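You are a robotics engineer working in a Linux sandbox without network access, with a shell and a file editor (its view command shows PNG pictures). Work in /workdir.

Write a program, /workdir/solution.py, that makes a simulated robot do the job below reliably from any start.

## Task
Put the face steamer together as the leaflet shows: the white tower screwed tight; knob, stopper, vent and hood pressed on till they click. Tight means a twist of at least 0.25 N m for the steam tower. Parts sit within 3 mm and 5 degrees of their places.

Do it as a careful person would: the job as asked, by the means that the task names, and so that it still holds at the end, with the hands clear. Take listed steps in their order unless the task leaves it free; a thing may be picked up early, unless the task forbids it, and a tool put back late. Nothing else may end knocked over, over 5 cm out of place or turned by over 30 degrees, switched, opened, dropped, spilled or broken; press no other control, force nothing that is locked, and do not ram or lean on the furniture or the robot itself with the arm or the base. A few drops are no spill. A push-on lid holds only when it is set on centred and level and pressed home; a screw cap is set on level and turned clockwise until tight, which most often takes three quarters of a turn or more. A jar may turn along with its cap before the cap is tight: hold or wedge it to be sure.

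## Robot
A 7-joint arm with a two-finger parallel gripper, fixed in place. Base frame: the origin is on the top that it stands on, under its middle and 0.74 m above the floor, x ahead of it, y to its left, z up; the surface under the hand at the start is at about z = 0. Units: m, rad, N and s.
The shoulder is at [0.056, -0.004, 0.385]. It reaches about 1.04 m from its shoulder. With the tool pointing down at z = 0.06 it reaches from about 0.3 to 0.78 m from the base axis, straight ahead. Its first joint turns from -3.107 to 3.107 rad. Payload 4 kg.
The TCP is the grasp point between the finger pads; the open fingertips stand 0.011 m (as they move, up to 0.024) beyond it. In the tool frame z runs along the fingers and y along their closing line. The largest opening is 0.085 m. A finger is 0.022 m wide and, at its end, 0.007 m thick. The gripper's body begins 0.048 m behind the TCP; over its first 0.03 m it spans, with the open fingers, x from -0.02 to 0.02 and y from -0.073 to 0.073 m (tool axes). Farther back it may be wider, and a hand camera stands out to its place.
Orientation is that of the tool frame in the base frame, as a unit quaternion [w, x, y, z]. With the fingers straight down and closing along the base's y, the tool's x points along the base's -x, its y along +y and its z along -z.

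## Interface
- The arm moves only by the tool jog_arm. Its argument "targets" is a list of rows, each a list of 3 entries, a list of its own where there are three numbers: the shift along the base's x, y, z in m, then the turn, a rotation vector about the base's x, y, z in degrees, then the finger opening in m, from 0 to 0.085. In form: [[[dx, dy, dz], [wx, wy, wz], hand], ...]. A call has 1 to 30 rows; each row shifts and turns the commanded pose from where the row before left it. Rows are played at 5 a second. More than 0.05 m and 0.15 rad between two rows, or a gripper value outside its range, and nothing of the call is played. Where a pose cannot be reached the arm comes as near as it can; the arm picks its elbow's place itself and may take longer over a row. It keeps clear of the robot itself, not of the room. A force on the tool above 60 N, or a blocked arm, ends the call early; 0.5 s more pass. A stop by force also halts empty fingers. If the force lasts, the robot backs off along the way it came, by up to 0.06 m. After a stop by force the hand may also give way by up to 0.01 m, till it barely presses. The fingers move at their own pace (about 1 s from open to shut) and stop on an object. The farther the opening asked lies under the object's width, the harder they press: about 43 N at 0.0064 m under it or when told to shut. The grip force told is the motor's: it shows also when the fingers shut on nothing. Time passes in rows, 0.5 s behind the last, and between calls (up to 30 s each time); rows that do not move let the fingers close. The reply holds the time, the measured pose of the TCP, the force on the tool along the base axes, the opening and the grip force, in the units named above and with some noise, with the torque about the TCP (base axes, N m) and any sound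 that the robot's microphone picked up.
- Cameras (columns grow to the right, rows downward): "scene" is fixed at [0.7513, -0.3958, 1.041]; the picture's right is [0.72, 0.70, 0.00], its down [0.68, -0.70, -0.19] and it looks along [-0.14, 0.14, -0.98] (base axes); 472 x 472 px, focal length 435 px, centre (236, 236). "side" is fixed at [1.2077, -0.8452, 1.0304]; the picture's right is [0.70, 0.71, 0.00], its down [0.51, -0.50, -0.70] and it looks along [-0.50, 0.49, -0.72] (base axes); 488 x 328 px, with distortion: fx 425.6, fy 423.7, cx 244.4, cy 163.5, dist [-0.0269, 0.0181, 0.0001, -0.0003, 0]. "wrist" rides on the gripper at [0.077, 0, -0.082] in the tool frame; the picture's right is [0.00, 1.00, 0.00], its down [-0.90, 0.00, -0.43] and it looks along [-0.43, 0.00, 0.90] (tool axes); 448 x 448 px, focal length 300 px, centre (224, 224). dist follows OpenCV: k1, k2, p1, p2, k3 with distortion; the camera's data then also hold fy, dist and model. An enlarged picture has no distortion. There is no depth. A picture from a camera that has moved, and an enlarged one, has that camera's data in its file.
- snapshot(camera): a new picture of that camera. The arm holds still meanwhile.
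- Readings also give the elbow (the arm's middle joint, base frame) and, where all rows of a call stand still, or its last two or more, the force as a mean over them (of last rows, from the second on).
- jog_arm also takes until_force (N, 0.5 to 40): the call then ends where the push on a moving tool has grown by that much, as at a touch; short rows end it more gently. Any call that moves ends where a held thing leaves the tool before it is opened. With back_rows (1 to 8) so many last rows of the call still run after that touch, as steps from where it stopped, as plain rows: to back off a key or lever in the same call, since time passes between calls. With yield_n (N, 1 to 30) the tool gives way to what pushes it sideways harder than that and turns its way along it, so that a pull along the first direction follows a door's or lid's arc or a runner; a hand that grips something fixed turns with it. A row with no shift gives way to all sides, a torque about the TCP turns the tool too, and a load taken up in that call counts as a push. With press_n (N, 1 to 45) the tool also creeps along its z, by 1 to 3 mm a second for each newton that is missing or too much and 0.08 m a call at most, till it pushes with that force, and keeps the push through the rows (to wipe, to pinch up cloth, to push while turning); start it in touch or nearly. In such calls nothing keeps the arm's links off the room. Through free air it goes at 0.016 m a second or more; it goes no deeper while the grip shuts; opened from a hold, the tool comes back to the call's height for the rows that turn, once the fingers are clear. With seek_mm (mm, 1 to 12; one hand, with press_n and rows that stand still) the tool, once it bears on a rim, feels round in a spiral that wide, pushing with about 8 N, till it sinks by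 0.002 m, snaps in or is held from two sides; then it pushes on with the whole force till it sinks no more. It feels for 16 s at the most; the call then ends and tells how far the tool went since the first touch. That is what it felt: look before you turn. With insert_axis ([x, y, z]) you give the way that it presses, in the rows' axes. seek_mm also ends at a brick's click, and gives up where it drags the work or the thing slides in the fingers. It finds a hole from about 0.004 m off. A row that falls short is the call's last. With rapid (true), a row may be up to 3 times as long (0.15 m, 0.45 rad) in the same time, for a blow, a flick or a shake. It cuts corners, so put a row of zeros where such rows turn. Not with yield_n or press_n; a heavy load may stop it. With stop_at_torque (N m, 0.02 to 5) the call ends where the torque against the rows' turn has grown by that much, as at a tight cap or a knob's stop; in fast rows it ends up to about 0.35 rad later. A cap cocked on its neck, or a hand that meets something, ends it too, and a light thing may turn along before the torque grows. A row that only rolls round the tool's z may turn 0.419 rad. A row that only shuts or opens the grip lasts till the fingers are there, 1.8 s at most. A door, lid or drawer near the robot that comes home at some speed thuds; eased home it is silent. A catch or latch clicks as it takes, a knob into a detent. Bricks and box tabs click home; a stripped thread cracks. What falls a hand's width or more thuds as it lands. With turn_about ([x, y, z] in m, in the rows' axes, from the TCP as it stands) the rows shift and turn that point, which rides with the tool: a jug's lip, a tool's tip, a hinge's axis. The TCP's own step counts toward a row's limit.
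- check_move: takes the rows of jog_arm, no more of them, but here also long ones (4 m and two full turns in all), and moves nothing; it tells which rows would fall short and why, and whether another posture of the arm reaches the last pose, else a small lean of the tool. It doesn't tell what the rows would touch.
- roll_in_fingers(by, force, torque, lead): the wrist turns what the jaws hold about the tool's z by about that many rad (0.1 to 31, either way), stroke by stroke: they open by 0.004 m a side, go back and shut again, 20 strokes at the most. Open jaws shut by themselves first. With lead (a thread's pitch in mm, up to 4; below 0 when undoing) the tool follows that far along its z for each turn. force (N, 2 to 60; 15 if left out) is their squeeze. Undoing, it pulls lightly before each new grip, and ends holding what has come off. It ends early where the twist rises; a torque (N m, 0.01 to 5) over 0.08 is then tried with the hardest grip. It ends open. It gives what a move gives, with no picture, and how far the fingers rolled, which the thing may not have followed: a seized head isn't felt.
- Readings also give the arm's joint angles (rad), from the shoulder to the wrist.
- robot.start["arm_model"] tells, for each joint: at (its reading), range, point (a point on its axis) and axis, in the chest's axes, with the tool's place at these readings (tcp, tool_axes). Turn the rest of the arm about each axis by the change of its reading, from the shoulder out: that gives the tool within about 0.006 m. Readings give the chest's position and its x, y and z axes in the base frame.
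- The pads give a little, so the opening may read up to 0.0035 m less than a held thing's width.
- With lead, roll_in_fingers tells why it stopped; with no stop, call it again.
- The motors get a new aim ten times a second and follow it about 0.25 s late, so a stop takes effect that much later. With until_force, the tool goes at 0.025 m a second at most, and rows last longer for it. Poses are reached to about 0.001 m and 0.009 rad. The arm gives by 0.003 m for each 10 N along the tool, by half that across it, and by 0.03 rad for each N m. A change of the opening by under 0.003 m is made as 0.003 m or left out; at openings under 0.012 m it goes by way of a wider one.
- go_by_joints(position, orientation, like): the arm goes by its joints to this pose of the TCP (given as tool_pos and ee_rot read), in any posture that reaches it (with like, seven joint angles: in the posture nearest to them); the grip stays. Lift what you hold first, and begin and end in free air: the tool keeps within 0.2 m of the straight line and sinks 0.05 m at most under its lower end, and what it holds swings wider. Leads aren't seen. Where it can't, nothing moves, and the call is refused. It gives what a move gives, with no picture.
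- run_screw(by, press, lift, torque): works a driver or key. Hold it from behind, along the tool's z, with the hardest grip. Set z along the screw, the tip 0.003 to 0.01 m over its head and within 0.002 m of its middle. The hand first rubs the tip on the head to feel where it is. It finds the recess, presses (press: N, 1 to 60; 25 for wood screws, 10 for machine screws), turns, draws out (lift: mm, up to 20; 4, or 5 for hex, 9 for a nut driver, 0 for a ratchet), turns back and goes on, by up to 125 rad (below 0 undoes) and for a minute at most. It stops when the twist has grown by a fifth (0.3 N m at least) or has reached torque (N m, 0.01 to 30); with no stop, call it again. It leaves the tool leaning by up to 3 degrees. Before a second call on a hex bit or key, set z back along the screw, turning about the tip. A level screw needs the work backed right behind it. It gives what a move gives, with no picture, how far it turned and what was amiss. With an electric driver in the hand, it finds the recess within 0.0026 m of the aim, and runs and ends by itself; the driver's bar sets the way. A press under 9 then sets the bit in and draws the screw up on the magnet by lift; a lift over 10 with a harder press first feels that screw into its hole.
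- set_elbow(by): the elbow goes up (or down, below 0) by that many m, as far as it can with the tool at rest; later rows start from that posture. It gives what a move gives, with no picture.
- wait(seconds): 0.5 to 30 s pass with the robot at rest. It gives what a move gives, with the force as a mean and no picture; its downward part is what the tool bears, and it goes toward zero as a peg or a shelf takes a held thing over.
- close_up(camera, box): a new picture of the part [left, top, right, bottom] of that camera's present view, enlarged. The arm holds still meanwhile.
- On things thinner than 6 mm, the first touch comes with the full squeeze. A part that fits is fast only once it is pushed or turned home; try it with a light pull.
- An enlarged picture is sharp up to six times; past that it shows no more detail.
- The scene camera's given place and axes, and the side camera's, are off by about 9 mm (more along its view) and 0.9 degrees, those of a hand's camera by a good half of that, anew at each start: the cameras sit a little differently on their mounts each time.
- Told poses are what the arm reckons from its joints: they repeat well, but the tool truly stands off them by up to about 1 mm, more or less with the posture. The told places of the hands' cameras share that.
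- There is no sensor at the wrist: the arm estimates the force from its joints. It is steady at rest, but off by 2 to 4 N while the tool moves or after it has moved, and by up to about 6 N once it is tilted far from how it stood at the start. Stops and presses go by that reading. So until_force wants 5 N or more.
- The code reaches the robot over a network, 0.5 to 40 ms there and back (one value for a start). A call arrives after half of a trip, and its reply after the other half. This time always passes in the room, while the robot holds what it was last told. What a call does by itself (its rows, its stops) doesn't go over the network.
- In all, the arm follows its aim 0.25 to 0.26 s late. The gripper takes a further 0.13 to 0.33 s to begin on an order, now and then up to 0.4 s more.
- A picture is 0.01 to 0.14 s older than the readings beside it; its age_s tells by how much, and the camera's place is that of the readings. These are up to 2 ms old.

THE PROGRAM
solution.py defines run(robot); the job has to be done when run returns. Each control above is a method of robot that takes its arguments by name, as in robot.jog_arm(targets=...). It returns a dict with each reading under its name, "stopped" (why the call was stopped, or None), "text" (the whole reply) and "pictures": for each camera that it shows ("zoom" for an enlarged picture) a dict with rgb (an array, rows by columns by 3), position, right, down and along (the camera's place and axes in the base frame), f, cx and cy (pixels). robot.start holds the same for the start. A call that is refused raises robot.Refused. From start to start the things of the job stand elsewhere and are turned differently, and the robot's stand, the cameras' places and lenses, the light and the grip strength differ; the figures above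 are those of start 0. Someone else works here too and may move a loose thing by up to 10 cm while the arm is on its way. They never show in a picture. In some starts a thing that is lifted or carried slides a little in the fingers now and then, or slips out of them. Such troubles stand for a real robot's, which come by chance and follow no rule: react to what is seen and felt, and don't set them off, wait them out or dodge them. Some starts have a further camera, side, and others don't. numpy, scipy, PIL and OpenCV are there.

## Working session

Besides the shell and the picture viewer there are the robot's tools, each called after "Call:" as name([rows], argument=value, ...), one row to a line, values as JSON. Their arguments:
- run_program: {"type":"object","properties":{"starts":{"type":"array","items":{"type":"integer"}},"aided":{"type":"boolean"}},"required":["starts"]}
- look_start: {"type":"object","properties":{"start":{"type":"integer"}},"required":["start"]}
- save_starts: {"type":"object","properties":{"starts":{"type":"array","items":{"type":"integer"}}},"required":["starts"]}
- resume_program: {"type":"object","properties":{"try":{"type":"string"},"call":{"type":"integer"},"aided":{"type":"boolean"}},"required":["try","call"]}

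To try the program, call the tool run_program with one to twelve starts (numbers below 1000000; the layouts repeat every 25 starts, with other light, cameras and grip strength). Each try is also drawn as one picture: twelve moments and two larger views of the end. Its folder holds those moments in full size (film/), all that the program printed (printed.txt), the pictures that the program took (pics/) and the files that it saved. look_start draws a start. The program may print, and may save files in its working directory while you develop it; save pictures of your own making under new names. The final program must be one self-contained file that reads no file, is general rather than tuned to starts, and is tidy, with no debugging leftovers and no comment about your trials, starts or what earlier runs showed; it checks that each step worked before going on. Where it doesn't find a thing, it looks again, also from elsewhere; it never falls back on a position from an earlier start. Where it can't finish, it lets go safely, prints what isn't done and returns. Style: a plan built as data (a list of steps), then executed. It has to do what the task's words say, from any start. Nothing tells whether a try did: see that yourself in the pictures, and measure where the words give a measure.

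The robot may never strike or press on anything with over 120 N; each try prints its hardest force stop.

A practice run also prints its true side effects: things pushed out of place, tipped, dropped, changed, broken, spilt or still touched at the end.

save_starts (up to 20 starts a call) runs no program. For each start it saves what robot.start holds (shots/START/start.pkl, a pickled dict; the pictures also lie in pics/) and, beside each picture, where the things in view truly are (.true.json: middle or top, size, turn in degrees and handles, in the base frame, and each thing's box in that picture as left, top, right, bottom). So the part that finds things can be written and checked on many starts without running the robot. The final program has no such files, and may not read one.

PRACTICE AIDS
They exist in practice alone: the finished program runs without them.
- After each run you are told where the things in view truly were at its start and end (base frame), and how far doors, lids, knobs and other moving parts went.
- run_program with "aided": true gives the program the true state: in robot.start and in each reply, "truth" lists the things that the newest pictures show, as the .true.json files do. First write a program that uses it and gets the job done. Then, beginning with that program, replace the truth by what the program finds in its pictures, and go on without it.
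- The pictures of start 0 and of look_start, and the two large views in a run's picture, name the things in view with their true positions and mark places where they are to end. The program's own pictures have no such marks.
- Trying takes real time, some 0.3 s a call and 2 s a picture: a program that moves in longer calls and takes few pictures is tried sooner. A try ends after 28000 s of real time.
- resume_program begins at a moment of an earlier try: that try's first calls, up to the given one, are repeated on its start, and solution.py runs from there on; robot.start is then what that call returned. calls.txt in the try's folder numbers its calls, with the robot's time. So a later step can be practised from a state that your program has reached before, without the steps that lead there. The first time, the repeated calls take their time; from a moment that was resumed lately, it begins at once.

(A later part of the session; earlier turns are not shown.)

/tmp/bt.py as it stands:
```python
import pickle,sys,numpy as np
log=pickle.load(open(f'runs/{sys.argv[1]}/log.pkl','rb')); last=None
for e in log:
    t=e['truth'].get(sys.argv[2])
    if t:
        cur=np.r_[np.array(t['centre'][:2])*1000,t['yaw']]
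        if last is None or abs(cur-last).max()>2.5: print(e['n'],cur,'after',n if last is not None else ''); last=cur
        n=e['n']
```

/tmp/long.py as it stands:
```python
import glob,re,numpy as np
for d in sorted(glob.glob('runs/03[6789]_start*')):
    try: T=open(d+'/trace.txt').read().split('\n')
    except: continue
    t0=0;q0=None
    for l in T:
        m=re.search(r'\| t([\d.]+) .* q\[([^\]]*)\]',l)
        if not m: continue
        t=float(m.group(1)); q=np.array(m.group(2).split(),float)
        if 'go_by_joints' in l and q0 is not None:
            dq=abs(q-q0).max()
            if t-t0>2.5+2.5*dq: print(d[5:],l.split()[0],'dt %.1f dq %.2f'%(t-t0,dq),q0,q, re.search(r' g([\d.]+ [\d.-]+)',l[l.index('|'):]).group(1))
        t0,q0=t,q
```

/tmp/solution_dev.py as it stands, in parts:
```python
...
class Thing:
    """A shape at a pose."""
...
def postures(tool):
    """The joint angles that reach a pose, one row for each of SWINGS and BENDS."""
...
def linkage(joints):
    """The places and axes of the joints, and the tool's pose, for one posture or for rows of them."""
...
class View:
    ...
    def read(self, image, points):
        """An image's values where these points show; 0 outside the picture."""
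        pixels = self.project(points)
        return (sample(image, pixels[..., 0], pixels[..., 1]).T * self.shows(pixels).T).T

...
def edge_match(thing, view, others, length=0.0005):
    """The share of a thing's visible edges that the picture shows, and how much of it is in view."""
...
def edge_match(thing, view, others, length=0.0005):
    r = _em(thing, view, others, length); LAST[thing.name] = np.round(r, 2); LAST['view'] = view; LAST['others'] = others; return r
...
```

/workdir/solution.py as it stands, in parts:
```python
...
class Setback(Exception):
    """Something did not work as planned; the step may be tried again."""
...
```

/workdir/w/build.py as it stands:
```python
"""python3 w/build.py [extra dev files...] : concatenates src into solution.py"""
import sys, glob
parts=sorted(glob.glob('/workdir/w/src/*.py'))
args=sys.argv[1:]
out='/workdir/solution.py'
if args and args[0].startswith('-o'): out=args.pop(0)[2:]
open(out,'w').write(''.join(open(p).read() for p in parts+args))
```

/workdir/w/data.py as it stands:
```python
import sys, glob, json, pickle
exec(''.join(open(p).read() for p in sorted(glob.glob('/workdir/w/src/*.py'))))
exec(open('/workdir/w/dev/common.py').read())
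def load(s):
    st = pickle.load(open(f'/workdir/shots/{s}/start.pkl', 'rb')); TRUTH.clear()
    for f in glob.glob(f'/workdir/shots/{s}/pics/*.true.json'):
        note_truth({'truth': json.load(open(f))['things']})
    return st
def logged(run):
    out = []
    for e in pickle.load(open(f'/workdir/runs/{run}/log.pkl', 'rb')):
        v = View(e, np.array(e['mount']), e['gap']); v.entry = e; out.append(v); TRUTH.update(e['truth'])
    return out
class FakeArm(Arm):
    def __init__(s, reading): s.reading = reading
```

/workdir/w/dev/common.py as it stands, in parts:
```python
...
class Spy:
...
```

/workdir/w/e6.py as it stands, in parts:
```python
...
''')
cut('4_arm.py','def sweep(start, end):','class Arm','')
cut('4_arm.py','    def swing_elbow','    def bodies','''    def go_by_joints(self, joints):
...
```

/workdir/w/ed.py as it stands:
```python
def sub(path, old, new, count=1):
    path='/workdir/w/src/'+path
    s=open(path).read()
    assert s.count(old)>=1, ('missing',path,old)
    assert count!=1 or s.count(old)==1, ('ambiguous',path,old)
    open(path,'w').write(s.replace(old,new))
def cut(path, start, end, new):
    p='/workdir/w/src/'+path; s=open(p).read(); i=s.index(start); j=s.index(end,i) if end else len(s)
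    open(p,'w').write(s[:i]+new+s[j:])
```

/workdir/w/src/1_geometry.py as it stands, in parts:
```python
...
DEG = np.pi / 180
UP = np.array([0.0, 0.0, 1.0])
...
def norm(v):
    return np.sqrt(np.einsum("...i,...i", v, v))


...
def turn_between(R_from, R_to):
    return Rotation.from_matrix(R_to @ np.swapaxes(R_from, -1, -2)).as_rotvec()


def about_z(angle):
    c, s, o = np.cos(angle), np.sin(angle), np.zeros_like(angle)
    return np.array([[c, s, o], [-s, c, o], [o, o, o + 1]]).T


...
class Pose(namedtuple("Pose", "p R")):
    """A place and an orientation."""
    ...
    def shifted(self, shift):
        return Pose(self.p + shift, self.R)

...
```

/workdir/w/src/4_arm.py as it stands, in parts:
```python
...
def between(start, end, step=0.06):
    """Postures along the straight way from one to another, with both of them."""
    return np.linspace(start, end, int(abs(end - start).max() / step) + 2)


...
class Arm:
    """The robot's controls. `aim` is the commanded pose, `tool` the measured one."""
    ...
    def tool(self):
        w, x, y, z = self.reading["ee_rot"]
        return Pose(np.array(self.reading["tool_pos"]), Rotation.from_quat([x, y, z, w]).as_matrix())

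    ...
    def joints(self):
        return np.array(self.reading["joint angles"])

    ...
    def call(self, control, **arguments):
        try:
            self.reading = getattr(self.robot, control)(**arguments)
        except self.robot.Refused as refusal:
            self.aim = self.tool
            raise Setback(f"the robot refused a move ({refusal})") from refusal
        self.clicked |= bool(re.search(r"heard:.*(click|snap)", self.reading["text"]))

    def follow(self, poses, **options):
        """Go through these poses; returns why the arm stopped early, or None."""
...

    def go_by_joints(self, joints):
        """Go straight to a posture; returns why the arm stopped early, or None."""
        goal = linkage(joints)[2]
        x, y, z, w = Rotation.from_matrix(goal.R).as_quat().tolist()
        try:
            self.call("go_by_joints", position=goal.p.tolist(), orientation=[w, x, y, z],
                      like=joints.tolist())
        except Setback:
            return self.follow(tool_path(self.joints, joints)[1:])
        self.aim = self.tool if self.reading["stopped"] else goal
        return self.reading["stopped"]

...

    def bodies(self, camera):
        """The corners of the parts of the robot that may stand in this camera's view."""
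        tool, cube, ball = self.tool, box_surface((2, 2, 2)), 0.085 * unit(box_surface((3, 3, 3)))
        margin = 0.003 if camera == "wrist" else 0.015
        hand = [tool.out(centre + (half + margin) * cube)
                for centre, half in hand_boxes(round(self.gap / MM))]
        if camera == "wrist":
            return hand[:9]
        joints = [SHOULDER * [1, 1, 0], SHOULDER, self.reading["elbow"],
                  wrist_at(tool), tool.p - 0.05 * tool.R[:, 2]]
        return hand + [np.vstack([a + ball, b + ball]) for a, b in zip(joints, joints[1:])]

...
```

```bash
cd /workdir; python3 w/rep.py 040; python3 /tmp/bt.py 040_start18 base; grep -n REFUSED runs/040_start18/trace.txt | cut -c1-600; grep -A3 -B3 REFUSED runs/040_start18/trace.txt | cut -c1-40,200-420
```

```text
== 040_start18 survey[71] knob[109] filt[149] seal[204] put Mz0.62 towe[359] cup[387] wick[416] tank[444] stop[487] vent[528] hood[573]
   [139] on seat filter [0.48 0.13] z 60.5 tilt 0.2 true [0.062, 0.12] 0
   [205] PICK tower cost 3.57 lean 72 tool 23 [ 0.052 -0.473 0.036] [-9.5 0. 43.7] 0.0716
   [221] ] it found no way there; nothing moved
   [222] ] it found no way there; nothing moved
   [223] ] it found no way there; nothing moved
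   [226] hold tower [0.26 1. ] 0.7 slid [0. 0. 0.] [0. 0. 0.] err[ 2 -4 3] tilt0/30 foot 106.6 [0.092, 0.19] 0.0528 32.2
   [254] BACK OFF the base has been moved
   [262] seat [0.75 0.24] err[2 0] tilt0/0
   [443] seat [0.72 0.67] err[ 2 -1] tilt0/0
   [462] seat [0.71 0.47] err[ 2 -1] tilt0/0
   [572] seat [0.59 0.64] err[ 2 -1] tilt0/0
1 [ 137. -422.  -45.] after 
226 [ 164. -367.  -30.] after 220
222:221 REFUSED go_by_joints [-1.908  0.611 -0.303  2.152  0.806  0.029  2.016] [ 0.052 -0.472  0.16 ] it found no way there; nothing moved
224:222 REFUSED go_by_joints [-2.066  0.808 -0.242  2.205  0.773 -0.603  1.188] [ 0.053 -0.532  0.16 ] it found no way there; nothing moved
226:223 REFUSED go_by_joints [-2.263  1.161 -0.359  2.053  0.959 -1.003  0.24 ] [ 0.056 -0.591  0.16 ] it found no way there; nothing moved
219 jog_arm 3 [ 0.  0. 30.] 0.0456  | t2
220 snapshot    {'camera': 'scene'} | tN
221 jog_arm 4 [-0.   0.  76.8] 0.0456  |
221 REFUSED go_by_joints [-1.908  0.611 
222 jog_arm 16 [-0.7  0.  16.5] 0.0456  
222 REFUSED go_by_joints [-2.066  0.808 
223 jog_arm 18 [  2.5 -59.3   0.6] 0.045
223 REFUSED go_by_joints [-2.263  1.161 
224 jog_arm 29 [  2.3 -60.2  -0.8] 0.045
225 go_by_joints    {'position': [0.0555 t314.4 p[  55.6 -591.   149.3] F[-1.0, 0.0, -2.4] M[-0.41, -0.09, 0.15] g0.0528 32.2 q[-2.25  1.2  -0.33  2.03  0.96 -1.03  0.24] []
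226 close_up    {'camera': 'wrist'} | tN
```

```bash
cd /workdir; sed -n 218,232p runs/040_start18/trace.txt | sed 's/{.position.*}//' | cut -c1-260; sed -n 225,228p runs/040_start18/calls.txt; ls runs/040_start18/*hold_tower* runs/040_start18/film
```

```text
218 close_up    {'camera': 'wrist'} | tNone p0 FNone MNone gNone None q0 
219 jog_arm 3 [ 0.  0. 30.] 0.0456  | t296.7 p[  52.2 -472.2   66.5] F[-0.5, 2.5, -2.8] M[-0.66, -0.05, -0.03] g0.0524 30.9 q[-2.27  1.11 -0.86  2.14  2.09  0.6   0.98] []
220 snapshot    {'camera': 'scene'} | tNone p0 FNone MNone gNone None q0 
221 jog_arm 4 [-0.   0.  76.8] 0.0456  | t298.4 p[  52.5 -471.9  143.5] F[-1.5, 2.0, -2.7] M[-0.53, -0.32, 0.03] g0.0524 30.7 q[-2.28  0.86 -0.88  2.14  1.71  0.46  1.24] []
221 REFUSED go_by_joints [-1.908  0.611 -0.303  2.152  0.806  0.029  2.016] [ 0.052 -0.472  0.16 ] it found no way there; nothing moved
222 jog_arm 16 [-0.7  0.  16.5] 0.0456  | t302.3 p[  50.9 -472.3  159.4] F[0.0, 4.2, -1.2] M[-0.75, 0.05, -0.08] g0.0524 30.8 q[-2.3   0.82 -0.88  2.13  1.59  0.43  1.35] []
222 REFUSED go_by_joints [-2.066  0.808 -0.242  2.205  0.773 -0.603  1.188] [ 0.053 -0.532  0.16 ] it found no way there; nothing moved
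223 jog_arm 18 [  2.5 -59.3   0.6] 0.0456  | t306.4 p[  53.3 -531.1  160.8] F[0.9, 1.9, -3.2] M[-0.62, 0.04, -0.22] g0.0524 30.6 q[-2.66  1.4  -1.31  2.18  2.34  0.68  0.08] []
223 REFUSED go_by_joints [-2.263  1.161 -0.359  2.053  0.959 -1.003  0.24 ] [ 0.056 -0.591  0.16 ] it found no way there; nothing moved
224 jog_arm 29 [  2.3 -60.2  -0.8] 0.0456  | t312.7 p[  55.2 -591.6  160.1] F[1.1, 0.5, -1.3] M[-0.3, 0.1, -0.15] g0.0528 32.3 q[-2.53  1.34 -0.74  2.03  0.91 -0.68  0.55] []
225 go_by_joints     | t314.4 p[  55.6 -591.   149.3] F[-1.0, 0.0, -2.4] M[-0.41, -0.09, 0.15] g0.0528 32.2 q[-2.25  1.2  -0.33  2.03  0.96 -1.03  0.24] []
226 close_up    {'camera': 'wrist'} | tNone p0 FNone MNone gNone None q0 
227 jog_arm 9 [  0.   0. -99.] 0.0456 {'until_force': 9} | t319.6 p[  56.  -591.6   53.4] F[-0.1, 1.8, 4.0] M[-0.29, 0.11, -0.06] g0.0528 32.4 q[-2.22  1.44 -0.28  1.88  1.   -1.1   0.31] []
228 jog_arm 12 [  0.    0.  -22.7] 0.0456 {'until_force': 6} | t320.7 p[  56.1 -591.9   53.4] F[-0.1, 1.2, 0.8] M[-0.28, 0.1, -0.07] g0.0528 31.7 q[-2.22  1.44 -0.28  1.88  1.   -1.1   0.31] ['stopped in row 3: the force on the tool changed by as much as was a
229 jog_arm 12 [  0.    0.  -22.7] 0.0456 {'until_force': 6} | t321.9 p[  55.2 -591.8   53.5] F[-0.6, 1.1, 1.9] M[-0.21, 0.17, 0.06] g0.0528 32.2 q[-2.22  1.43 -0.28  1.88  1.   -1.1   0.3 ] ['stopped in row 3: the force on the tool changed by as much as was a
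225 314.4 s go_by_joints
226 314.5 s close_up
227 319.6 s jog_arm
228 320.7 s jog_arm
runs/040_start18/0226_hold_tower.jpg
runs/040_start18/0260_hold_tower.jpg
runs/040_start18/0265_hold_tower.jpg

runs/040_start18/film:
00_0s.png
01_27s.png
02_67s.png
03_95s.png
04_148s.png
05_206s.png
06_257s.png
07_332s.png
08_467s.png
09_575s.png
10_677s.png
11_791s.png
```

View /workdir/runs/040_start18/film.png

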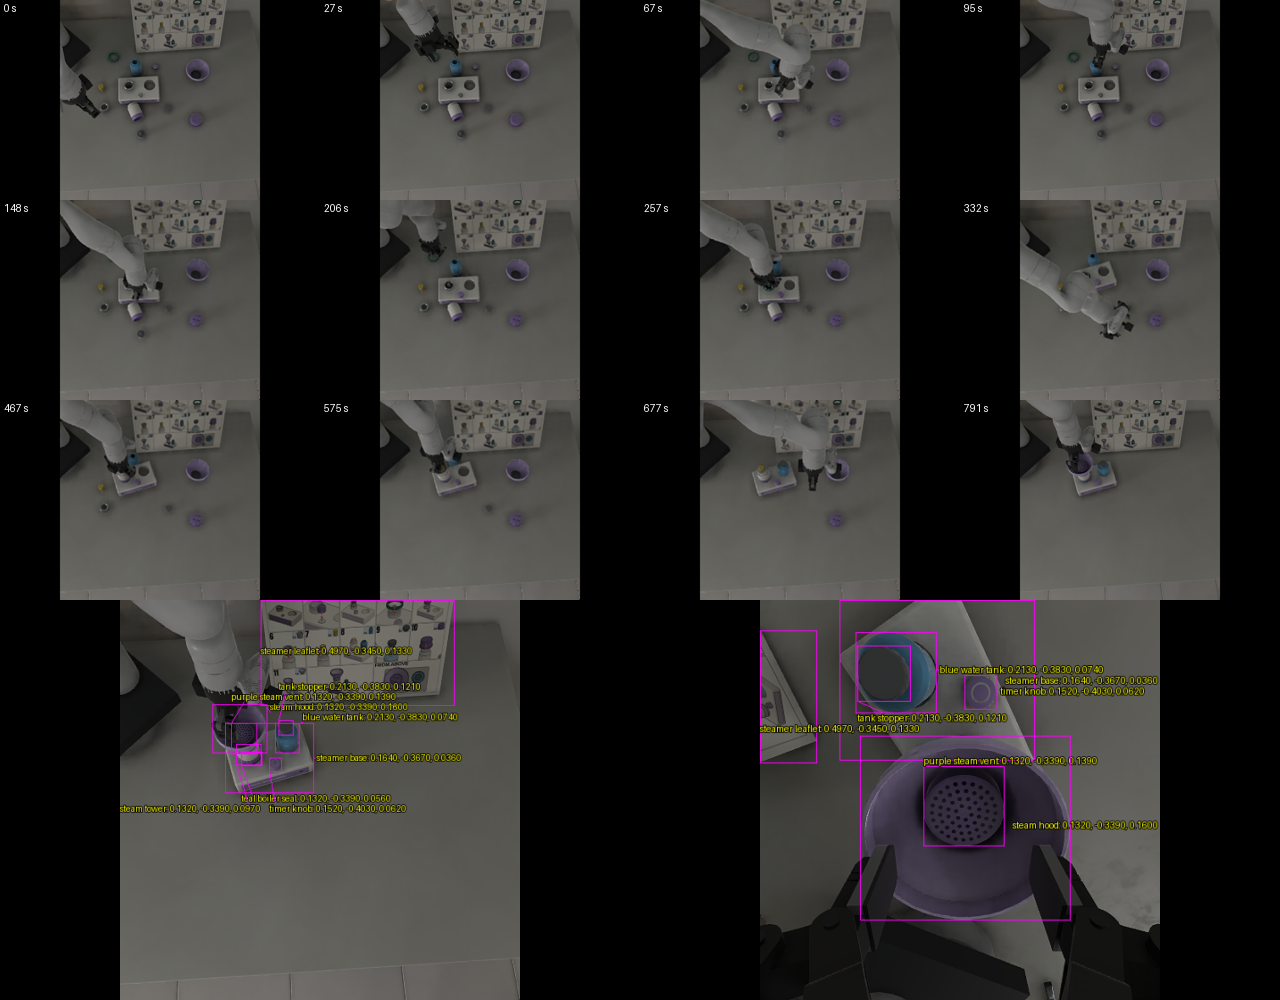

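```bash
cd /workdir; cat > w/dev/exp15.py <<'E'


def run(robot):
    arm = Arm(Spy(robot)); arm.grip = 0.0456
    home = arm.joints.copy(); goal = arm.tool.shifted(UP * 0.0165)
    def go(q):
        g = linkage(q)[2]; x, y, z, w = Rotation.from_matrix(g.R).as_quat().tolist()
        t = arm.reading['time_s']
        try:
            arm.reading = arm.robot.go_by_joints(position=g.p.tolist(), orientation=[w, x, y, z], like=q.tolist())
            return f"ok {arm.reading['time_s'] - t:.1f} s {np.round(arm.joints - q, 2)}"
        except robot.Refused as e:
            return str(e)
    print('home', home)
    Q = postures(goal)
    for q in sorted(Q, key=lambda q: abs(q - home).max()):
        if abs(q - home).max() < 1.6:
            r = go(q); print(np.round(q, 2), r)
            if r.startswith('ok'): print('   back', go(home))
    q = np.array([-1.908, 0.611, -0.303, 2.152, 0.806, 0.029, 2.016])
    for s in (0.3, 0.6, 0.8, 1):
        print(s, go(home + s * (q - home)))
E
python3 w/build.py w/dev/common.py w/dev/exp15.py; sed -n 219,224p runs/040_start18/calls.txt
```

```text
219 296.7 s jog_arm
220 296.7 s snapshot
221 298.4 s jog_arm
222 302.3 s jog_arm
223 306.4 s jog_arm
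224 312.7 s jog_arm
```

Call:
resume_program(try="040_start18", call=221, aided=true)

```text
start 18: the program ran to its end; ended at 335 s after 26 calls; force stops 0; side effects: steamer tower is still touched; picture: runs/041_start18/film.png
truly, at the start (base frame, m): steamer base middle [0.137, -0.422, 0.036], turned -45.0 degrees; scale filter middle [-0.007, -0.569, 0.029], turned 47.0 degrees; teal boiler seal middle [0.186, -0.199, 0.004], turned -16.0 degrees; aroma cup middle [-0.028, -0.361, 0.015], turned -125.0 degrees; lemon scent wick middle [0.031, -0.281, 0.018], turned 50.0 degrees; blue water tank middle [0.207, -0.337, 0.046], turned 31.0 degrees; timer knob middle [0.28, -0.394, 0.008], turned 36.0 degrees; steam tower middle [0.05, -0.48, 0.027], turned 67.0 degrees; purple steam vent middle [0.202, -0.706, 0.018], turned 14.0 degrees; steam hood middle [0.38, -0.567, 0.033], turned 10.0 degrees; tank stopper middle [0.163, -0.579, 0.01], turned -163.0 degrees
truly, at the end (base frame, m): steamer base middle [0.137, -0.422, 0.036], turned -45.0 degrees; scale filter middle [0.113, -0.386, 0.058], turned 62.0 degrees; teal boiler seal middle [0.113, -0.387, 0.056], turned -93.0 degrees; aroma cup middle [-0.028, -0.361, 0.015], turned -125.0 degrees; lemon scent wick middle [0.031, -0.281, 0.018], turned 50.0 degrees; blue water tank middle [0.207, -0.337, 0.046], turned 31.0 degrees; timer knob middle [0.116, -0.454, 0.062], turned 21.0 degrees; steam tower middle [0.05, -0.481, 0.151], turned 13.0 degrees; purple steam vent middle [0.202, -0.706, 0.018], turned 14.0 degrees; steam hood middle [0.38, -0.567, 0.033], turned 10.0 degrees; tank stopper middle [0.163, -0.579, 0.01], turned -163.0 degrees
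home [-2.276  0.86  -0.876  2.138  1.71   0.459  1.237]
[-2.35  0.85 -1.01  2.15  1.59  0.54  1.34] ok 1.1 s [ 0.04 -0.01  0.07 -0.02  0.01 -0.05 -0.  ]
   back ok 1.1 s [ 0.02  0.01  0.04 -0.02  0.01 -0.02 -0.  ]
[-2.25  0.75 -0.81  2.15  1.55  0.37  1.34] ok 1.1 s [ 0.    0.02  0.   -0.02  0.01  0.01 -0.  ]
   back ok 1.2 s [ 0.04 -0.01  0.07 -0.02  0.01 -0.05 -0.01]
[-2.1   0.67 -0.58  2.15  1.48  0.2   1.37] ok 1.4 s [ 0.03  0.    0.05 -0.02 -0.01 -0.03  0.01]
   back ok 1.5 s [ 0.04 -0.    0.06 -0.02  0.02 -0.04 -0.02]
[-2.43  0.96 -1.17  2.15  1.62  0.71  1.35] ok 1.4 s [ 0.04 -0.01  0.07 -0.02  0.02 -0.06 -0.01]
   back ok 1.5 s [ 0.04 -0.    0.06 -0.02  0.03 -0.04 -0.03]
[-2.48  1.08 -1.32  2.15  1.65  0.88  1.37] ok 1.8 s [ 0.04 -0.02  0.08 -0.02  0.02 -0.06 -0.01]
   back ok 1.9 s [ 0.04 -0.    0.06 -0.02  0.02 -0.04 -0.02]
[-2.5   1.2  -1.45  2.15  1.68  1.04  1.39] ok 2.3 s [ 0.03 -0.02  0.08 -0.03  0.01 -0.07 -0.  ]
   back ok 2.3 s [ 0.04 -0.    0.06 -0.02  0.01 -0.05 -0.01]
[-2.51  1.33 -1.57  2.15  1.71  1.21  1.41] ok 3.1 s [ 0.03  0.04  0.01 -0.03  0.03  0.02  0.01]
   back ok 3.0 s [ 0.04 -0.    0.06 -0.03 -0.02 -0.04  0.02]
[-1.9   0.61 -0.3   2.15  0.88  0.03  1.94] it found no way there; nothing moved
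[-1.68  0.59 -0.    2.15  1.7  -0.15  1.07] it found no way there; nothing moved
[-2.5   1.46 -1.69  2.15  1.75  1.38  1.44] ok 3.3 s [ 0.02 -0.04  0.08 -0.03  0.01 -0.08 -0.01]
   back ok 3.2 s [ 0.04 -0.    0.06 -0.02 -0.01 -0.05  0.01]
[-1.46  0.61  0.3   2.15  1.6  -0.32  1.14] it found no way there; nothing moved
[-1.27  0.67  0.58  2.15  1.56 -0.49  1.14] it found no way there; nothing moved
0.3 ok 1.5 s [-0.02  0.03 -0.03 -0.02  0.04  0.03 -0.02]
0.6 ok 1.6 s [ 0.    0.02  0.01 -0.01  0.    0.    0.  ]
0.8 ok 1.1 s [-0.    0.01 -0.   -0.02 -0.05  0.01  0.06]
1 ok 1.2 s [-0.01  0.01 -0.02 -0.01  0.14  0.02 -0.14]
```

```bash
cd /workdir; cat > /tmp/c18.py <<'E'
exec(open('/workdir/w/data.py').read())
home=np.array([-2.276,0.86,-0.876,2.138,1.71,0.459,1.237])
t0=linkage(home)[2]
axis=t0.R.T@ (about_z(67*DEG)@np.array([1,0,0.]))
for q,r in [([-2.1,0.67,-0.58,2.15,1.48,0.2,1.37],'ok'),([-2.5,1.46,-1.69,2.15,1.75,1.38,1.44],'ok'),([-2.51,1.33,-1.57,2.15,1.71,1.21,1.41],'ok'),([-1.9,0.61,-0.3,2.15,0.88,0.03,1.94],'no'),([-1.68,0.59,0,2.15,1.7,-0.15,1.07],'no'),([-1.46,0.61,0.3,2.15,1.6,-0.32,1.14],'no'),([-1.27,0.67,0.58,2.15,1.56,-0.49,1.14],'no')]:
    Q=np.linspace(home,q,9); pl,_,T=linkage(Q)
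    print(r,'z',np.round(T.p[:,2]*1000),'stray',np.round(norm(T.p-np.linspace(T.p[0],T.p[-1],9)).max()*1000),'turn',np.round(norm(turn_between(t0.R,T.R)).max()/DEG),'tilt',np.round(np.arccos((T.R@axis)[:,2])/DEG),'elbow',np.round(pl[3][-1],2))
E
python3 /tmp/c18.py
```

```text
ok z [136. 137. 138. 140. 142. 145. 149. 153. 158.] stray 8.0 turn 1.0 tilt [90. 90. 89. 89. 89. 89. 89. 89. 90.] elbow [-0.07 -0.23  0.71]
ok z [136. 129. 125. 125. 129. 134. 142. 150. 159.] stray 32.0 turn 4.0 tilt [90. 89. 89. 89. 89. 89. 89. 90. 90.] elbow [-0.28 -0.25  0.43]
ok z [136. 132. 129. 130. 132. 137. 143. 151. 159.] stray 23.0 turn 2.0 tilt [90. 90. 89. 89. 89. 89. 89. 89. 90.] elbow [-0.27 -0.24  0.49]
no z [136. 130. 127. 126. 128. 133. 140. 149. 161.] stray 37.0 turn 6.0 tilt [90. 88. 86. 85. 85. 85. 86. 88. 90.] elbow [-0.02 -0.23  0.73]
no z [136. 128. 124. 122. 124. 129. 137. 148. 161.] stray 27.0 turn 3.0 tilt [90. 89. 88. 88. 88. 88. 89. 89. 90.] elbow [ 0.03 -0.23  0.73]
no z [136. 120. 110. 105. 106. 113. 124. 140. 161.] stray 49.0 turn 6.0 tilt [90. 88. 87. 86. 86. 86. 87. 88. 90.] elbow [ 0.09 -0.24  0.73]
no z [136. 111.  95.  86.  86.  93. 108. 130. 159.] stray 72.0 turn 8.0 tilt [90. 87. 85. 83. 83. 83. 85. 87. 90.] elbow [ 0.14 -0.25  0.71]
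```

```bash
cd /workdir/w; cp -r src src_039; PYTHONPATH=. python3 - <<'E'
from ed import sub, cut
cut('4_arm.py','    def go_by_joints(self, joints):','    def bodies(self','''    def hop(self, start, end):
        """Go straight from posture to posture, by halves if need be; returns why it stopped early."""
        goal = linkage(end)[2]
        x, y, z, w = Rotation.from_matrix(goal.R).as_quat().tolist()
        try:
            self.call("go_by_joints", position=goal.p.tolist(), orientation=[w, x, y, z],
                      like=end.tolist())
        except Setback:
            if abs(end - start).max() > 0.15:
                return self.hop(start, (start + end) / 2) or self.hop((start + end) / 2, end)
            stopped = self.follow([goal])
            return stopped or ("it left its posture" if abs(self.joints - end).max() > 0.3 else None)
        self.aim = self.tool if self.reading["stopped"] else goal
        return self.reading["stopped"]

    def go(self, route):
        """Go through these postures in short hops; if something is in the way, come back."""
        stride = 1.2 if self.loaded else 2.0
        route = route[:1] + [joints for a, b in zip(route, route[1:]) for joints in between(a, b, stride)[1:]]
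        for start, end in zip(route, route[1:]):
            stopped = self.hop(start, end)
            if stopped and "left the tool" in stopped and not self.loaded:
                stopped = self.hop(self.joints, end)
            if stopped and "blocked" in stopped:
                self.bumps += 1
                self.hop(self.joints, start)
            if stopped:
                raise Setback(f"the arm did not get where it should ({stopped})")

''')
E
grep -n "go_by_joints\|tool_path" src/*.py kin.py tip.py; cd ..; python3 w/build.py w/dev/common.py w/dev/watch.py; python3 -c "import ast;ast.parse(open('solution.py').read())"
```

```text
src/4_arm.py:16:def tool_path(start, end):
src/4_arm.py:153:            self.call("go_by_joints", position=goal.p.tolist(), orientation=[w, x, y, z],
src/5_cell.py:281:                               for tool in tool_path(a, b)):
kin.py:12:        if f.f_code.co_name not in ('follow','call','move','go','<module>','assemble','fetch','go_by_joints'): names.append(f.f_code.co_name)
kin.py:33:    def go_by_joints(s,position,orientation,like):
```

Call:
run_program(starts=[18,43,26,31,36,40], aided=true)

```text
start 18: the program ran to its end; ended at 792 s after 588 calls; force stops 0; side effects: none; picture: runs/042_start18/film.png
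truly, at the start (base frame, m): steamer base middle [0.137, -0.422, 0.036], turned -45.0 degrees; scale filter middle [-0.007, -0.569, 0.029], turned 47.0 degrees; teal boiler seal middle [0.186, -0.199, 0.004], turned -16.0 degrees; aroma cup middle [-0.028, -0.361, 0.015], turned -125.0 degrees; lemon scent wick middle [0.031, -0.281, 0.018], turned 50.0 degrees; blue water tank middle [0.207, -0.337, 0.046], turned 31.0 degrees; timer knob middle [0.28, -0.394, 0.008], turned 36.0 degrees; steam tower middle [0.05, -0.48, 0.027], turned 67.0 degrees; purple steam vent middle [0.202, -0.706, 0.018], turned 14.0 degrees; steam hood middle [0.38, -0.567, 0.033], turned 10.0 degrees; tank stopper middle [0.163, -0.579, 0.01], turned -163.0 degrees
truly, at the end (base frame, m): steamer base middle [0.174, -0.46, 0.036], turned -46.0 degrees; scale filter middle [0.151, -0.424, 0.058], turned 61.0 degrees; teal boiler seal middle [0.15, -0.425, 0.056], turned -93.0 degrees; aroma cup middle [0.15, -0.425, 0.127], turned -110.0 degrees; lemon scent wick middle [0.151, -0.424, 0.134], turned 64.0 degrees; blue water tank middle [0.217, -0.489, 0.074], turned 60.0 degrees; timer knob middle [0.152, -0.491, 0.062], turned 20.0 degrees; steam tower middle [0.15, -0.424, 0.097], turned 114.0 degrees; purple steam vent middle [0.15, -0.424, 0.139], turned 15.0 degrees; steam hood middle [0.15, -0.424, 0.16], turned -5.0 degrees; tank stopper middle [0.217, -0.489, 0.121], turned -89.0 degrees; steamer leaflet middle [0.497, -0.345, 0.133], turned -44.0 degrees
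knob: the base has been moved
knob: in place
filter: in place
seal: in place
tower: in place
cup: in place
wick: in place
tank: in place
stopper: in place
vent: in place
hood: in place

start 43: the program ran to its end; ended at 761 s after 571 calls; force stops 0; side effects: none; picture: runs/042_start43/film.png
truly, at the start (base frame, m): steamer base middle [0.137, -0.422, 0.036], turned -45.0 degrees; scale filter middle [-0.007, -0.569, 0.029], turned 47.0 degrees; teal boiler seal middle [0.186, -0.199, 0.004], turned -16.0 degrees; aroma cup middle [-0.028, -0.361, 0.015], turned -125.0 degrees; lemon scent wick middle [0.031, -0.281, 0.018], turned 50.0 degrees; blue water tank middle [0.207, -0.337, 0.046], turned 31.0 degrees; timer knob middle [0.28, -0.394, 0.008], turned 36.0 degrees; steam tower middle [0.05, -0.48, 0.027], turned 67.0 degrees; purple steam vent middle [0.202, -0.706, 0.018], turned 14.0 degrees; steam hood middle [0.38, -0.567, 0.033], turned 10.0 degrees; tank stopper middle [0.163, -0.579, 0.01], turned -163.0 degrees
truly, at the end (base frame, m): steamer base middle [0.137, -0.423, 0.036], turned -47.0 degrees; scale filter middle [0.114, -0.386, 0.058], turned 60.0 degrees; teal boiler seal middle [0.114, -0.387, 0.056], turned -95.0 degrees; aroma cup middle [0.115, -0.387, 0.127], turned -110.0 degrees; lemon scent wick middle [0.114, -0.387, 0.134], turned 65.0 degrees; blue water tank middle [0.181, -0.451, 0.074], turned 1.0 degrees; timer knob middle [0.116, -0.454, 0.062], turned 20.0 degrees; steam tower middle [0.114, -0.387, 0.097], turned 112.0 degrees; purple steam vent middle [0.114, -0.387, 0.139], turned 0.0 degrees; steam hood middle [0.114, -0.387, 0.16], turned -4.0 degrees; tank stopper middle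 [0.181, -0.451, 0.121], turned -163.0 degrees; steamer leaflet middle [0.497, -0.345, 0.133], turned -44.0 degrees
knob: in place
filter: in place
seal: in place
tower: in place
cup: in place
wick: in place
tank: in place
stopper: in place
vent: in place
hood: in place

start 26: the program ran to its end; ended at 846 s after 608 calls; force stops 0; side effects: none; picture: runs/042_start26/film.png
truly, at the start (base frame, m): steamer base middle [0.532, -0.181, 0.036], turned -5.0 degrees; scale filter middle [0.429, -0.356, 0.029], turned 95.0 degrees; teal boiler seal middle [0.3, -0.384, 0.004], turned 128.0 degrees; aroma cup middle [0.379, -0.12, 0.015], turned -86.0 degrees; lemon scent wick middle [0.39, -0.196, 0.018], turned -2.0 degrees; blue water tank middle [0.723, -0.267, 0.046], turned 24.0 degrees; timer knob middle [0.424, -0.298, 0.008], turned -80.0 degrees; steam tower middle [0.35, -0.01, 0.027], turned -22.0 degrees; purple steam vent middle [0.597, -0.309, 0.018], turned 100.0 degrees; steam hood middle [0.742, -0.089, 0.033], turned -14.0 degrees; tank stopper middle [0.719, -0.382, 0.01], turned 50.0 degrees
truly, at the end (base frame, m): steamer base middle [0.532, -0.181, 0.036], turned -4.0 degrees; scale filter middle [0.49, -0.17, 0.058], turned 111.0 degrees; teal boiler seal middle [0.491, -0.171, 0.056], turned 174.0 degrees; aroma cup middle [0.491, -0.17, 0.127], turned -86.0 degrees; lemon scent wick middle [0.491, -0.171, 0.134], turned 12.0 degrees; blue water tank middle [0.583, -0.172, 0.074], turned 23.0 degrees; timer knob middle [0.538, -0.218, 0.062], turned -49.0 degrees; steam tower middle [0.49, -0.17, 0.097], turned 142.0 degrees; purple steam vent middle [0.49, -0.17, 0.139], turned 131.0 degrees; steam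 hood middle [0.49, -0.17, 0.16], turned -11.0 degrees; tank stopper middle [0.583, -0.172, 0.121], turned 65.0 degrees; steamer leaflet middle [0.645, 0.112, 0.133], turned 0.0 degrees
knob: in place
filter: in place
seal: in place
tower: in place
cup: in place
wick: in place
tank: in place
stopper: in place
vent: it has slid too far in the fingers
vent: in place
hood: in place

start 31: the program ran to its end; ended at 936 s after 660 calls; force stops 0; side effects: none; picture: runs/042_start31/film.png
truly, at the start (base frame, m): steamer base middle [0.614, -0.312, 0.036], turned -166.0 degrees; scale filter middle [0.329, -0.192, 0.029], turned -75.0 degrees; teal boiler seal middle [0.231, -0.441, 0.004], turned 33.0 degrees; aroma cup middle [0.317, -0.113, 0.015], turned 126.0 degrees; lemon scent wick middle [0.43, -0.391, 0.018], turned 52.0 degrees; blue water tank middle [0.411, -0.255, 0.046], turned -12.0 degrees; timer knob middle [0.462, -0.119, 0.008], turned 153.0 degrees; steam tower middle [0.243, -0.252, 0.027], turned 76.0 degrees; purple steam vent middle [0.668, -0.13, 0.018], turned -158.0 degrees; steam hood middle [0.871, -0.221, 0.033], turned -142.0 degrees; tank stopper middle [0.554, -0.131, 0.01], turned 9.0 degrees; steamer leaflet middle [0.642, 0.104, 0.133], turned -1.0 degrees
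truly, at the end (base frame, m): steamer base middle [0.615, -0.31, 0.036], turned -165.0 degrees; scale filter middle [0.657, -0.308, 0.058], turned -61.0 degrees; teal boiler seal middle [0.658, -0.307, 0.056], turned 81.0 degrees; aroma cup middle [0.657, -0.307, 0.127], turned 127.0 degrees; lemon scent wick middle [0.657, -0.307, 0.134], turned 82.0 degrees; blue water tank middle [0.57, -0.335, 0.074], turned -12.0 degrees; timer knob middle [0.597, -0.277, 0.062], turned 154.0 degrees; steam tower middle [0.657, -0.307, 0.097], turned -38.0 degrees; purple steam vent middle [0.657, -0.307, 0.139], turned -173.0 degrees; steam hood middle [0.657, -0.307, 0.16], turned -152.0 degrees; tank stopper middle [0.57, -0.335, 0.121], turned -21.0 degrees; steamer leaflet middle [0.642, 0.104, 0.133], turned -1.0 degrees
knob: in place
filter: in place
seal: in place
tower: in place
cup: in place
wick: in place
tank: in place
stopper: in place
vent: in place
hood: in place

start 36: the program ran to its end; ended at 901 s after 647 calls; force stops 0; side effects: none; picture: runs/042_start36/film.png
truly, at the start (base frame, m): steamer base middle [0.461, 0.232, 0.036], turned -171.0 degrees; scale filter middle [0.479, 0.382, 0.029], turned 17.0 degrees; teal boiler seal middle [0.299, 0.288, 0.004], turned -157.0 degrees; aroma cup middle [0.384, 0.39, 0.015], turned -127.0 degrees; lemon scent wick middle [0.238, 0.21, 0.018], turned 111.0 degrees; blue water tank middle [0.688, 0.13, 0.046], turned -56.0 degrees; timer knob middle [0.631, 0.205, 0.008], turned 57.0 degrees; steam tower middle [0.651, 0.377, 0.027], turned 48.0 degrees; purple steam vent middle [0.459, 0.066, 0.018], turned 127.0 degrees; steam hood middle [0.933, 0.295, 0.033], turned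 -115.0 degrees; tank stopper middle [0.828, -0.033, 0.01], turned -7.0 degrees
truly, at the end (base frame, m): steamer base middle [0.461, 0.232, 0.036], turned -171.0 degrees; scale filter middle [0.505, 0.231, 0.058], turned 1.0 degrees; teal boiler seal middle [0.505, 0.231, 0.056], turned 174.0 degrees; aroma cup middle [0.504, 0.232, 0.127], turned -142.0 degrees; lemon scent wick middle [0.504, 0.232, 0.134], turned 96.0 degrees; blue water tank middle [0.415, 0.213, 0.074], turned -42.0 degrees; timer knob middle [0.447, 0.268, 0.062], turned 87.0 degrees; steam tower middle [0.504, 0.231, 0.097], turned -150.0 degrees; purple steam vent middle [0.504, 0.231, 0.139], turned 142.0 degrees; steam hood middle [0.504, 0.231, 0.16], turned -107.0 degrees; tank stopper middle [0.415, 0.213, 0.121], turned 23.0 degrees; steamer leaflet middle [0.683, 0.544, 0.133], turned 2.0 degrees
knob: in place
filter: in place
seal: in place
tower: in place
cup: in place
wick: in place
tank: in place
stopper: in place
vent: in place
hood: in place

start 40: the program ran to its end; ended at 796 s after 576 calls; force stops 0; side effects: none; picture: runs/042_start40/film.png
truly, at the start (base frame, m): steamer base middle [0.48, -0.149, 0.036], turned 174.0 degrees; scale filter middle [0.332, -0.179, 0.029], turned -45.0 degrees; teal boiler seal middle [0.21, -0.423, 0.004], turned 65.0 degrees; aroma cup middle [0.537, -0.284, 0.015], turned 16.0 degrees; lemon scent wick middle [0.323, -0.104, 0.018], turned 42.0 degrees; blue water tank middle [0.612, -0.304, 0.046], turned -77.0 degrees; timer knob middle [0.428, -0.264, 0.008], turned -115.0 degrees; steam tower middle [0.209, -0.173, 0.027], turned 40.0 degrees; purple steam vent middle [0.704, -0.239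, 0.018], turned 142.0 degrees; steam hood middle [0.705, -0.089, 0.033], turned -120.0 degrees; tank stopper middle [0.795, -0.276, 0.01], turned -32.0 degrees; steamer leaflet middle [0.645, 0.112, 0.133], turned 0.0 degrees
truly, at the end (base frame, m): steamer base middle [0.479, -0.15, 0.036], turned 174.0 degrees; scale filter middle [0.521, -0.161, 0.058], turned -30.0 degrees; teal boiler seal middle [0.521, -0.162, 0.056], turned 109.0 degrees; aroma cup middle [0.521, -0.162, 0.127], turned 31.0 degrees; lemon scent wick middle [0.52, -0.162, 0.134], turned 42.0 degrees; blue water tank middle [0.429, -0.157, 0.074], turned -77.0 degrees; timer knob middle [0.475, -0.112, 0.062], turned -85.0 degrees; steam tower middle [0.52, -0.162, 0.097], turned 144.0 degrees; purple steam vent middle [0.52, -0.162, 0.139], turned 143.0 degrees; steam hood middle [0.52, -0.162, 0.16], turned -135.0 degrees; tank stopper middle [0.429, -0.157, 0.121], turned -47.0 degrees; steamer leaflet middle [0.645, 0.112, 0.133], turned 0.0 degrees
knob: in place
filter: in place
seal: in place
tower: in place
cup: in place
wick: in place
tank: in place
stopper: in place
vent: in place
hood: in place
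```

```bash
cd /workdir; python3 w/rep.py 042; python3 /tmp/bt.py 042_start18 base; sed -i 's/03\[6789\]/04[2-9]/' /tmp/long.py; python3 /tmp/long.py; grep -A1 REFUSED runs/042*/trace.txt | sed 's/{.position.*}//' | cut -c1-250
```

```text
== 042_start18 survey[69] knob[117] filt[160] seal[225] put Mz0.60 towe[373] cup[402] wick[431] tank[458] stop[501] vent[543] hood[586]
   [86] BACK OFF the base has been moved
   [146] seat [0.76 0.51] err[2 0] tilt0/0
   [182] seat [0.66 0.32] err[2 0] tilt0/0
   [194] seat [0.67 0.61] err[2 0] tilt0/0
   [226] PICK tower cost 2.98 lean 72 tool 23 [ 0.052 -0.474 0.036] [-9.5 0. 43.7] 0.0716
   [240] ] it found no way there; nothing moved
   [271] seat [0.76 0.26] err[2 0] tilt0/0
   [283] seat [0.76 0.72] err[2 0] tilt0/0
   [308] seat [0.63 0.77] err[2 0] tilt0/0
   [319] seat [0.59 0.77] err[2 0] tilt0/0
   [344] seat [0.57 0.77] err[2 0] tilt0/0
   [380] sight cup [0.39 1. ] err[1 0 0] tilt0/0 gap 0.0576 0.1
   [431] on seat wick [0.65 0.64] z 116.3 tilt 4.4 true [0.116, 0.152] 0
   [465] sight stopper [0.39 1. ] err[1 0 0] tilt0/0 gap 0.0476 0.1
   ... 15
== 042_start26 survey[77] knob[123] filt[165] seal[224] put Mz0.98 towe[362] cup[391] wick[419] tank[449] stop[493] put vent[564] hood[607]
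   [181] hold seal [0.61 0.69] 0.78 slid [-2. -0. 4.6] [0. 1. 0.] err[-1 0 -3] tilt1/4 foot 102.5 [0.103, 0.115] 0.0081 61.1
   [187] hold seal [0.53 0.61] 0.78 slid [0. 0. 0.] [0. 0. 0.] err[-2 -1 -4] tilt0/2 foot 67.5 [0.07, 0.081] 0.0081 61.2
   [196] on seat seal [0.73 0.57] z 65.2 tilt 19.3 true [0.053, 0.086] 19
   [245] hold tower [0.56 1. ] 0.66 slid [0.4 0. 1. ] [0. 0. 0.] err[ 0 -1 0] tilt0/1 foot 106.8 [0.106, 0.181] 0.0528 47.5
   [270] seat [0.75 0.3 ] err[ 1 -2] tilt0/0
   [343] seat [0.53 0.66] err[ 0 -2] tilt0/0
   [492] seat [0.79 0.48] err[ 0 -2] tilt0/0
   [511] hold vent [0.52 0.82] 0.62 slid [-0. 0. -2.8] [ 0. -2.5 -0. ] err[ 0 -1 0] tilt2/0 foot 169.6 [0.169, 0.204] 0.0505 58.0
   [511] BACK OFF it has slid too far in the fingers
   [533] sight vent [0.2 0.8] err[-1 -2 0] tilt0/0 gap 0.0508 59.5
== 042_start31 survey[69] knob[109] filt[156] seal[254] put Mz0.69 towe[449] cup[480] wick[507] tank[536] stop[576] vent[617] hood[659]
   [18] leaflet err[19 11] tilt0/0 [13. 16. -7.] -2.0
   [56] confirm stopper False [0.52 0.57] err[-3 0 0] tilt0/0
   [507] on seat wick [0.62 0.61] z 116.4 tilt 5.1 true [0.116, 0.152] 0
== 042_start36 survey[105] knob[144] filt[189] seal[248] put put Mz0.77 towe[401] cup[430] wick[460] tank[491] stop[534] vent[576] put hood[646]
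   [76] confirm filter False [0.71 0.49] err[0 0 0] tilt0/0
   [151] sight filter [0.15 0.95] err[0 1 0] tilt0/0 gap 0.03 0.0
   [260] sight tower [0.3 0.9] err[1 0 0] tilt90/91 gap 0.0528 30.7
   [278] sight tower [0.29 1. ] err[1 0 0] tilt90/91 gap 0.0716 0.1
   [460] on seat wick [0.57 0.62] z 116.0 tilt 4.7 true [0.116, 0.152] 0
   [591] sight hood [0.25 0.45] err[ 3 3 -4] tilt0/5 gap 0.0036 40.5
   [597] hold hood [0.38 0.42] 0.53 slid [0. 0. 0.] [0. 0. 0.] err[ 2 3 -5] tilt0/5 foot 172.4 [0.171, 0.249] 0.0036 40.3
== 042_start40 survey[70] knob[109] filt[153] seal[220] put Mz1.03 towe[355] cup[384] wick[415] tank[444] stop[486] vent[530] hood[575]
   [221] PICK tower cost 2.24 lean 60 tool 30 [ 0.216 -0.167 0.035] [-8.7 0. 46.5] 0.0716
   [229] sight tower [0.32 1. ] err[0 0 0] tilt90/91 gap 0.0716 0.1
   [233] sight tower [0.31 0.99] err[0 0 0] tilt90/91 gap 0.0528 43.9
   [415] on seat wick [0.63 0.65] z 116.2 tilt 4.8 true [0.116, 0.152] 0
   [548] hold hood [0.52 0.6 ] 0.77 slid [0.3 0. 4.4] [0. 0.8 0. ] err[-1 0 -1] tilt1/0 foot 168.4 [0.168, 0.235] 0.0032 52.2
== 042_start43 survey[77] knob[117] filt[160] seal[218] put Mz0.88 towe[358] cup[387] wick[415] tank[443] stop[482] vent[525] hood[569]
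   [70] confirm wick False [0.81 0.42] err[ 0 -2 0] tilt0/0
   [219] PICK tower cost 3.50 lean 72 tool 23 [ 0.05 -0.473 0.036] [-9.5 0. 43.7] 0.0716
   [234] ] it found no way there; nothing moved
1 [ 137. -422.  -45.] after 
72 [ 174. -460.  -46.] after 69
runs/042_start18/trace.txt:240 REFUSED go_by_joints [-1.907  0.612 -0.303  2.149  0.772  0.031  2.049] [ 0.051 -0.473  0.16 ] it found no way there; nothing moved
runs/042_start18/trace.txt-241 go_by_joints     | t324.5 p[  59.7 -440.2  130.9] F[-1.1, 1.3, -2.0] M[-0.45, -0.12, -0.05] g0.0524 30.5 q[-2.09  0.74 -0.58  2.14  1.22  0.24  1.66] []
--
runs/042_start43/trace.txt:234 REFUSED go_by_joints [-1.908  0.612 -0.303  2.149  0.795  0.032  2.024] [ 0.051 -0.473  0.16 ] it found no way there; nothing moved
runs/042_start43/trace.txt-235 go_by_joints     | t310.7 p[  59.3 -441.3  131.4] F[-1.9, 0.9, -0.4] M[0.06, -0.37, -0.1] g0.0524 49.1 q[-2.09  0.74 -0.58  2.14  1.25  0.24  1.63] []
```

```bash
cd /workdir; cat > /tmp/marg.py <<'E'
exec(open('/workdir/w/data.py').read())
import os
res={}
for d in sorted(glob.glob('/workdir/runs/039_*')+glob.glob('/workdir/runs/042_*')):
    run=os.path.basename(d)
    for v in logged(run):
        if 'fit' in v.entry:
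            n,p=v.entry['fit']; t=Thing(n,Pose(*p))
            m=edge_match(t,v,[])
            res.setdefault(n,[]).append((round(float(m[0]),2),round(float(m[1]),2),run[:3]+run[9:],v.entry['n']))
for n,l in res.items():
    l.sort(); print(n,len(l),'median',l[len(l)//2][0],l[:4])
E
OMP_NUM_THREADS=1 python3 /tmp/marg.py
```

```text
knob 43 median 0.84 [(0.03, 1.0, '03929', 113), (0.75, 0.79, '03929', 129), (0.78, 0.78, '04218', 81), (0.78, 1.0, '03938', 92)]
filter 43 median 0.73 [(0.04, 1.0, '03925', 142), (0.61, 0.68, '04236', 155), (0.65, 1.0, '04236', 149), (0.67, 0.7, '03925', 183)]
seal 45 median 0.76 [(0.72, 0.67, '04243', 171), (0.72, 0.68, '03918', 164), (0.72, 0.84, '04236', 194), (0.73, 0.67, '04236', 200)]
tower 93 median 0.65 [(0.39, 1.0, '03918', 246), (0.4, 0.98, '04243', 227), (0.4, 0.98, '04243', 231), (0.4, 1.0, '03918', 252)]
cup 42 median 0.7 [(0.6, 0.87, '04218', 386), (0.6, 0.88, '03918', 397), (0.63, 0.89, '04236', 414), (0.63, 0.9, '04226', 375)]
wick 42 median 0.83 [(0.42, 0.6, '03929', 462), (0.44, 0.56, '04236', 443), (0.47, 0.58, '04240', 396), (0.48, 0.55, '04243', 399)]
tank 42 median 0.68 [(0.54, 0.91, '03938', 435), (0.58, 1.0, '03938', 431), (0.6, 0.88, '04226', 431), (0.61, 1.0, '04236', 467)]
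stopper 42 median 0.72 [(0.6, 0.76, '03938', 466), (0.6, 0.76, '04236', 503), (0.61, 1.0, '03929', 513), (0.63, 0.76, '03925', 524)]
vent 45 median 0.64 [(0.56, 0.9, '04236', 545), (0.59, 0.9, '04226', 533), (0.59, 1.0, '04226', 500), (0.59, 1.0, '04236', 541)]
hood 48 median 0.7 [(0.41, 0.43, '03938', 551), (0.46, 0.42, '04236', 591), (0.58, 0.46, '04231', 629), (0.58, 0.59, '03934', 602)]
```

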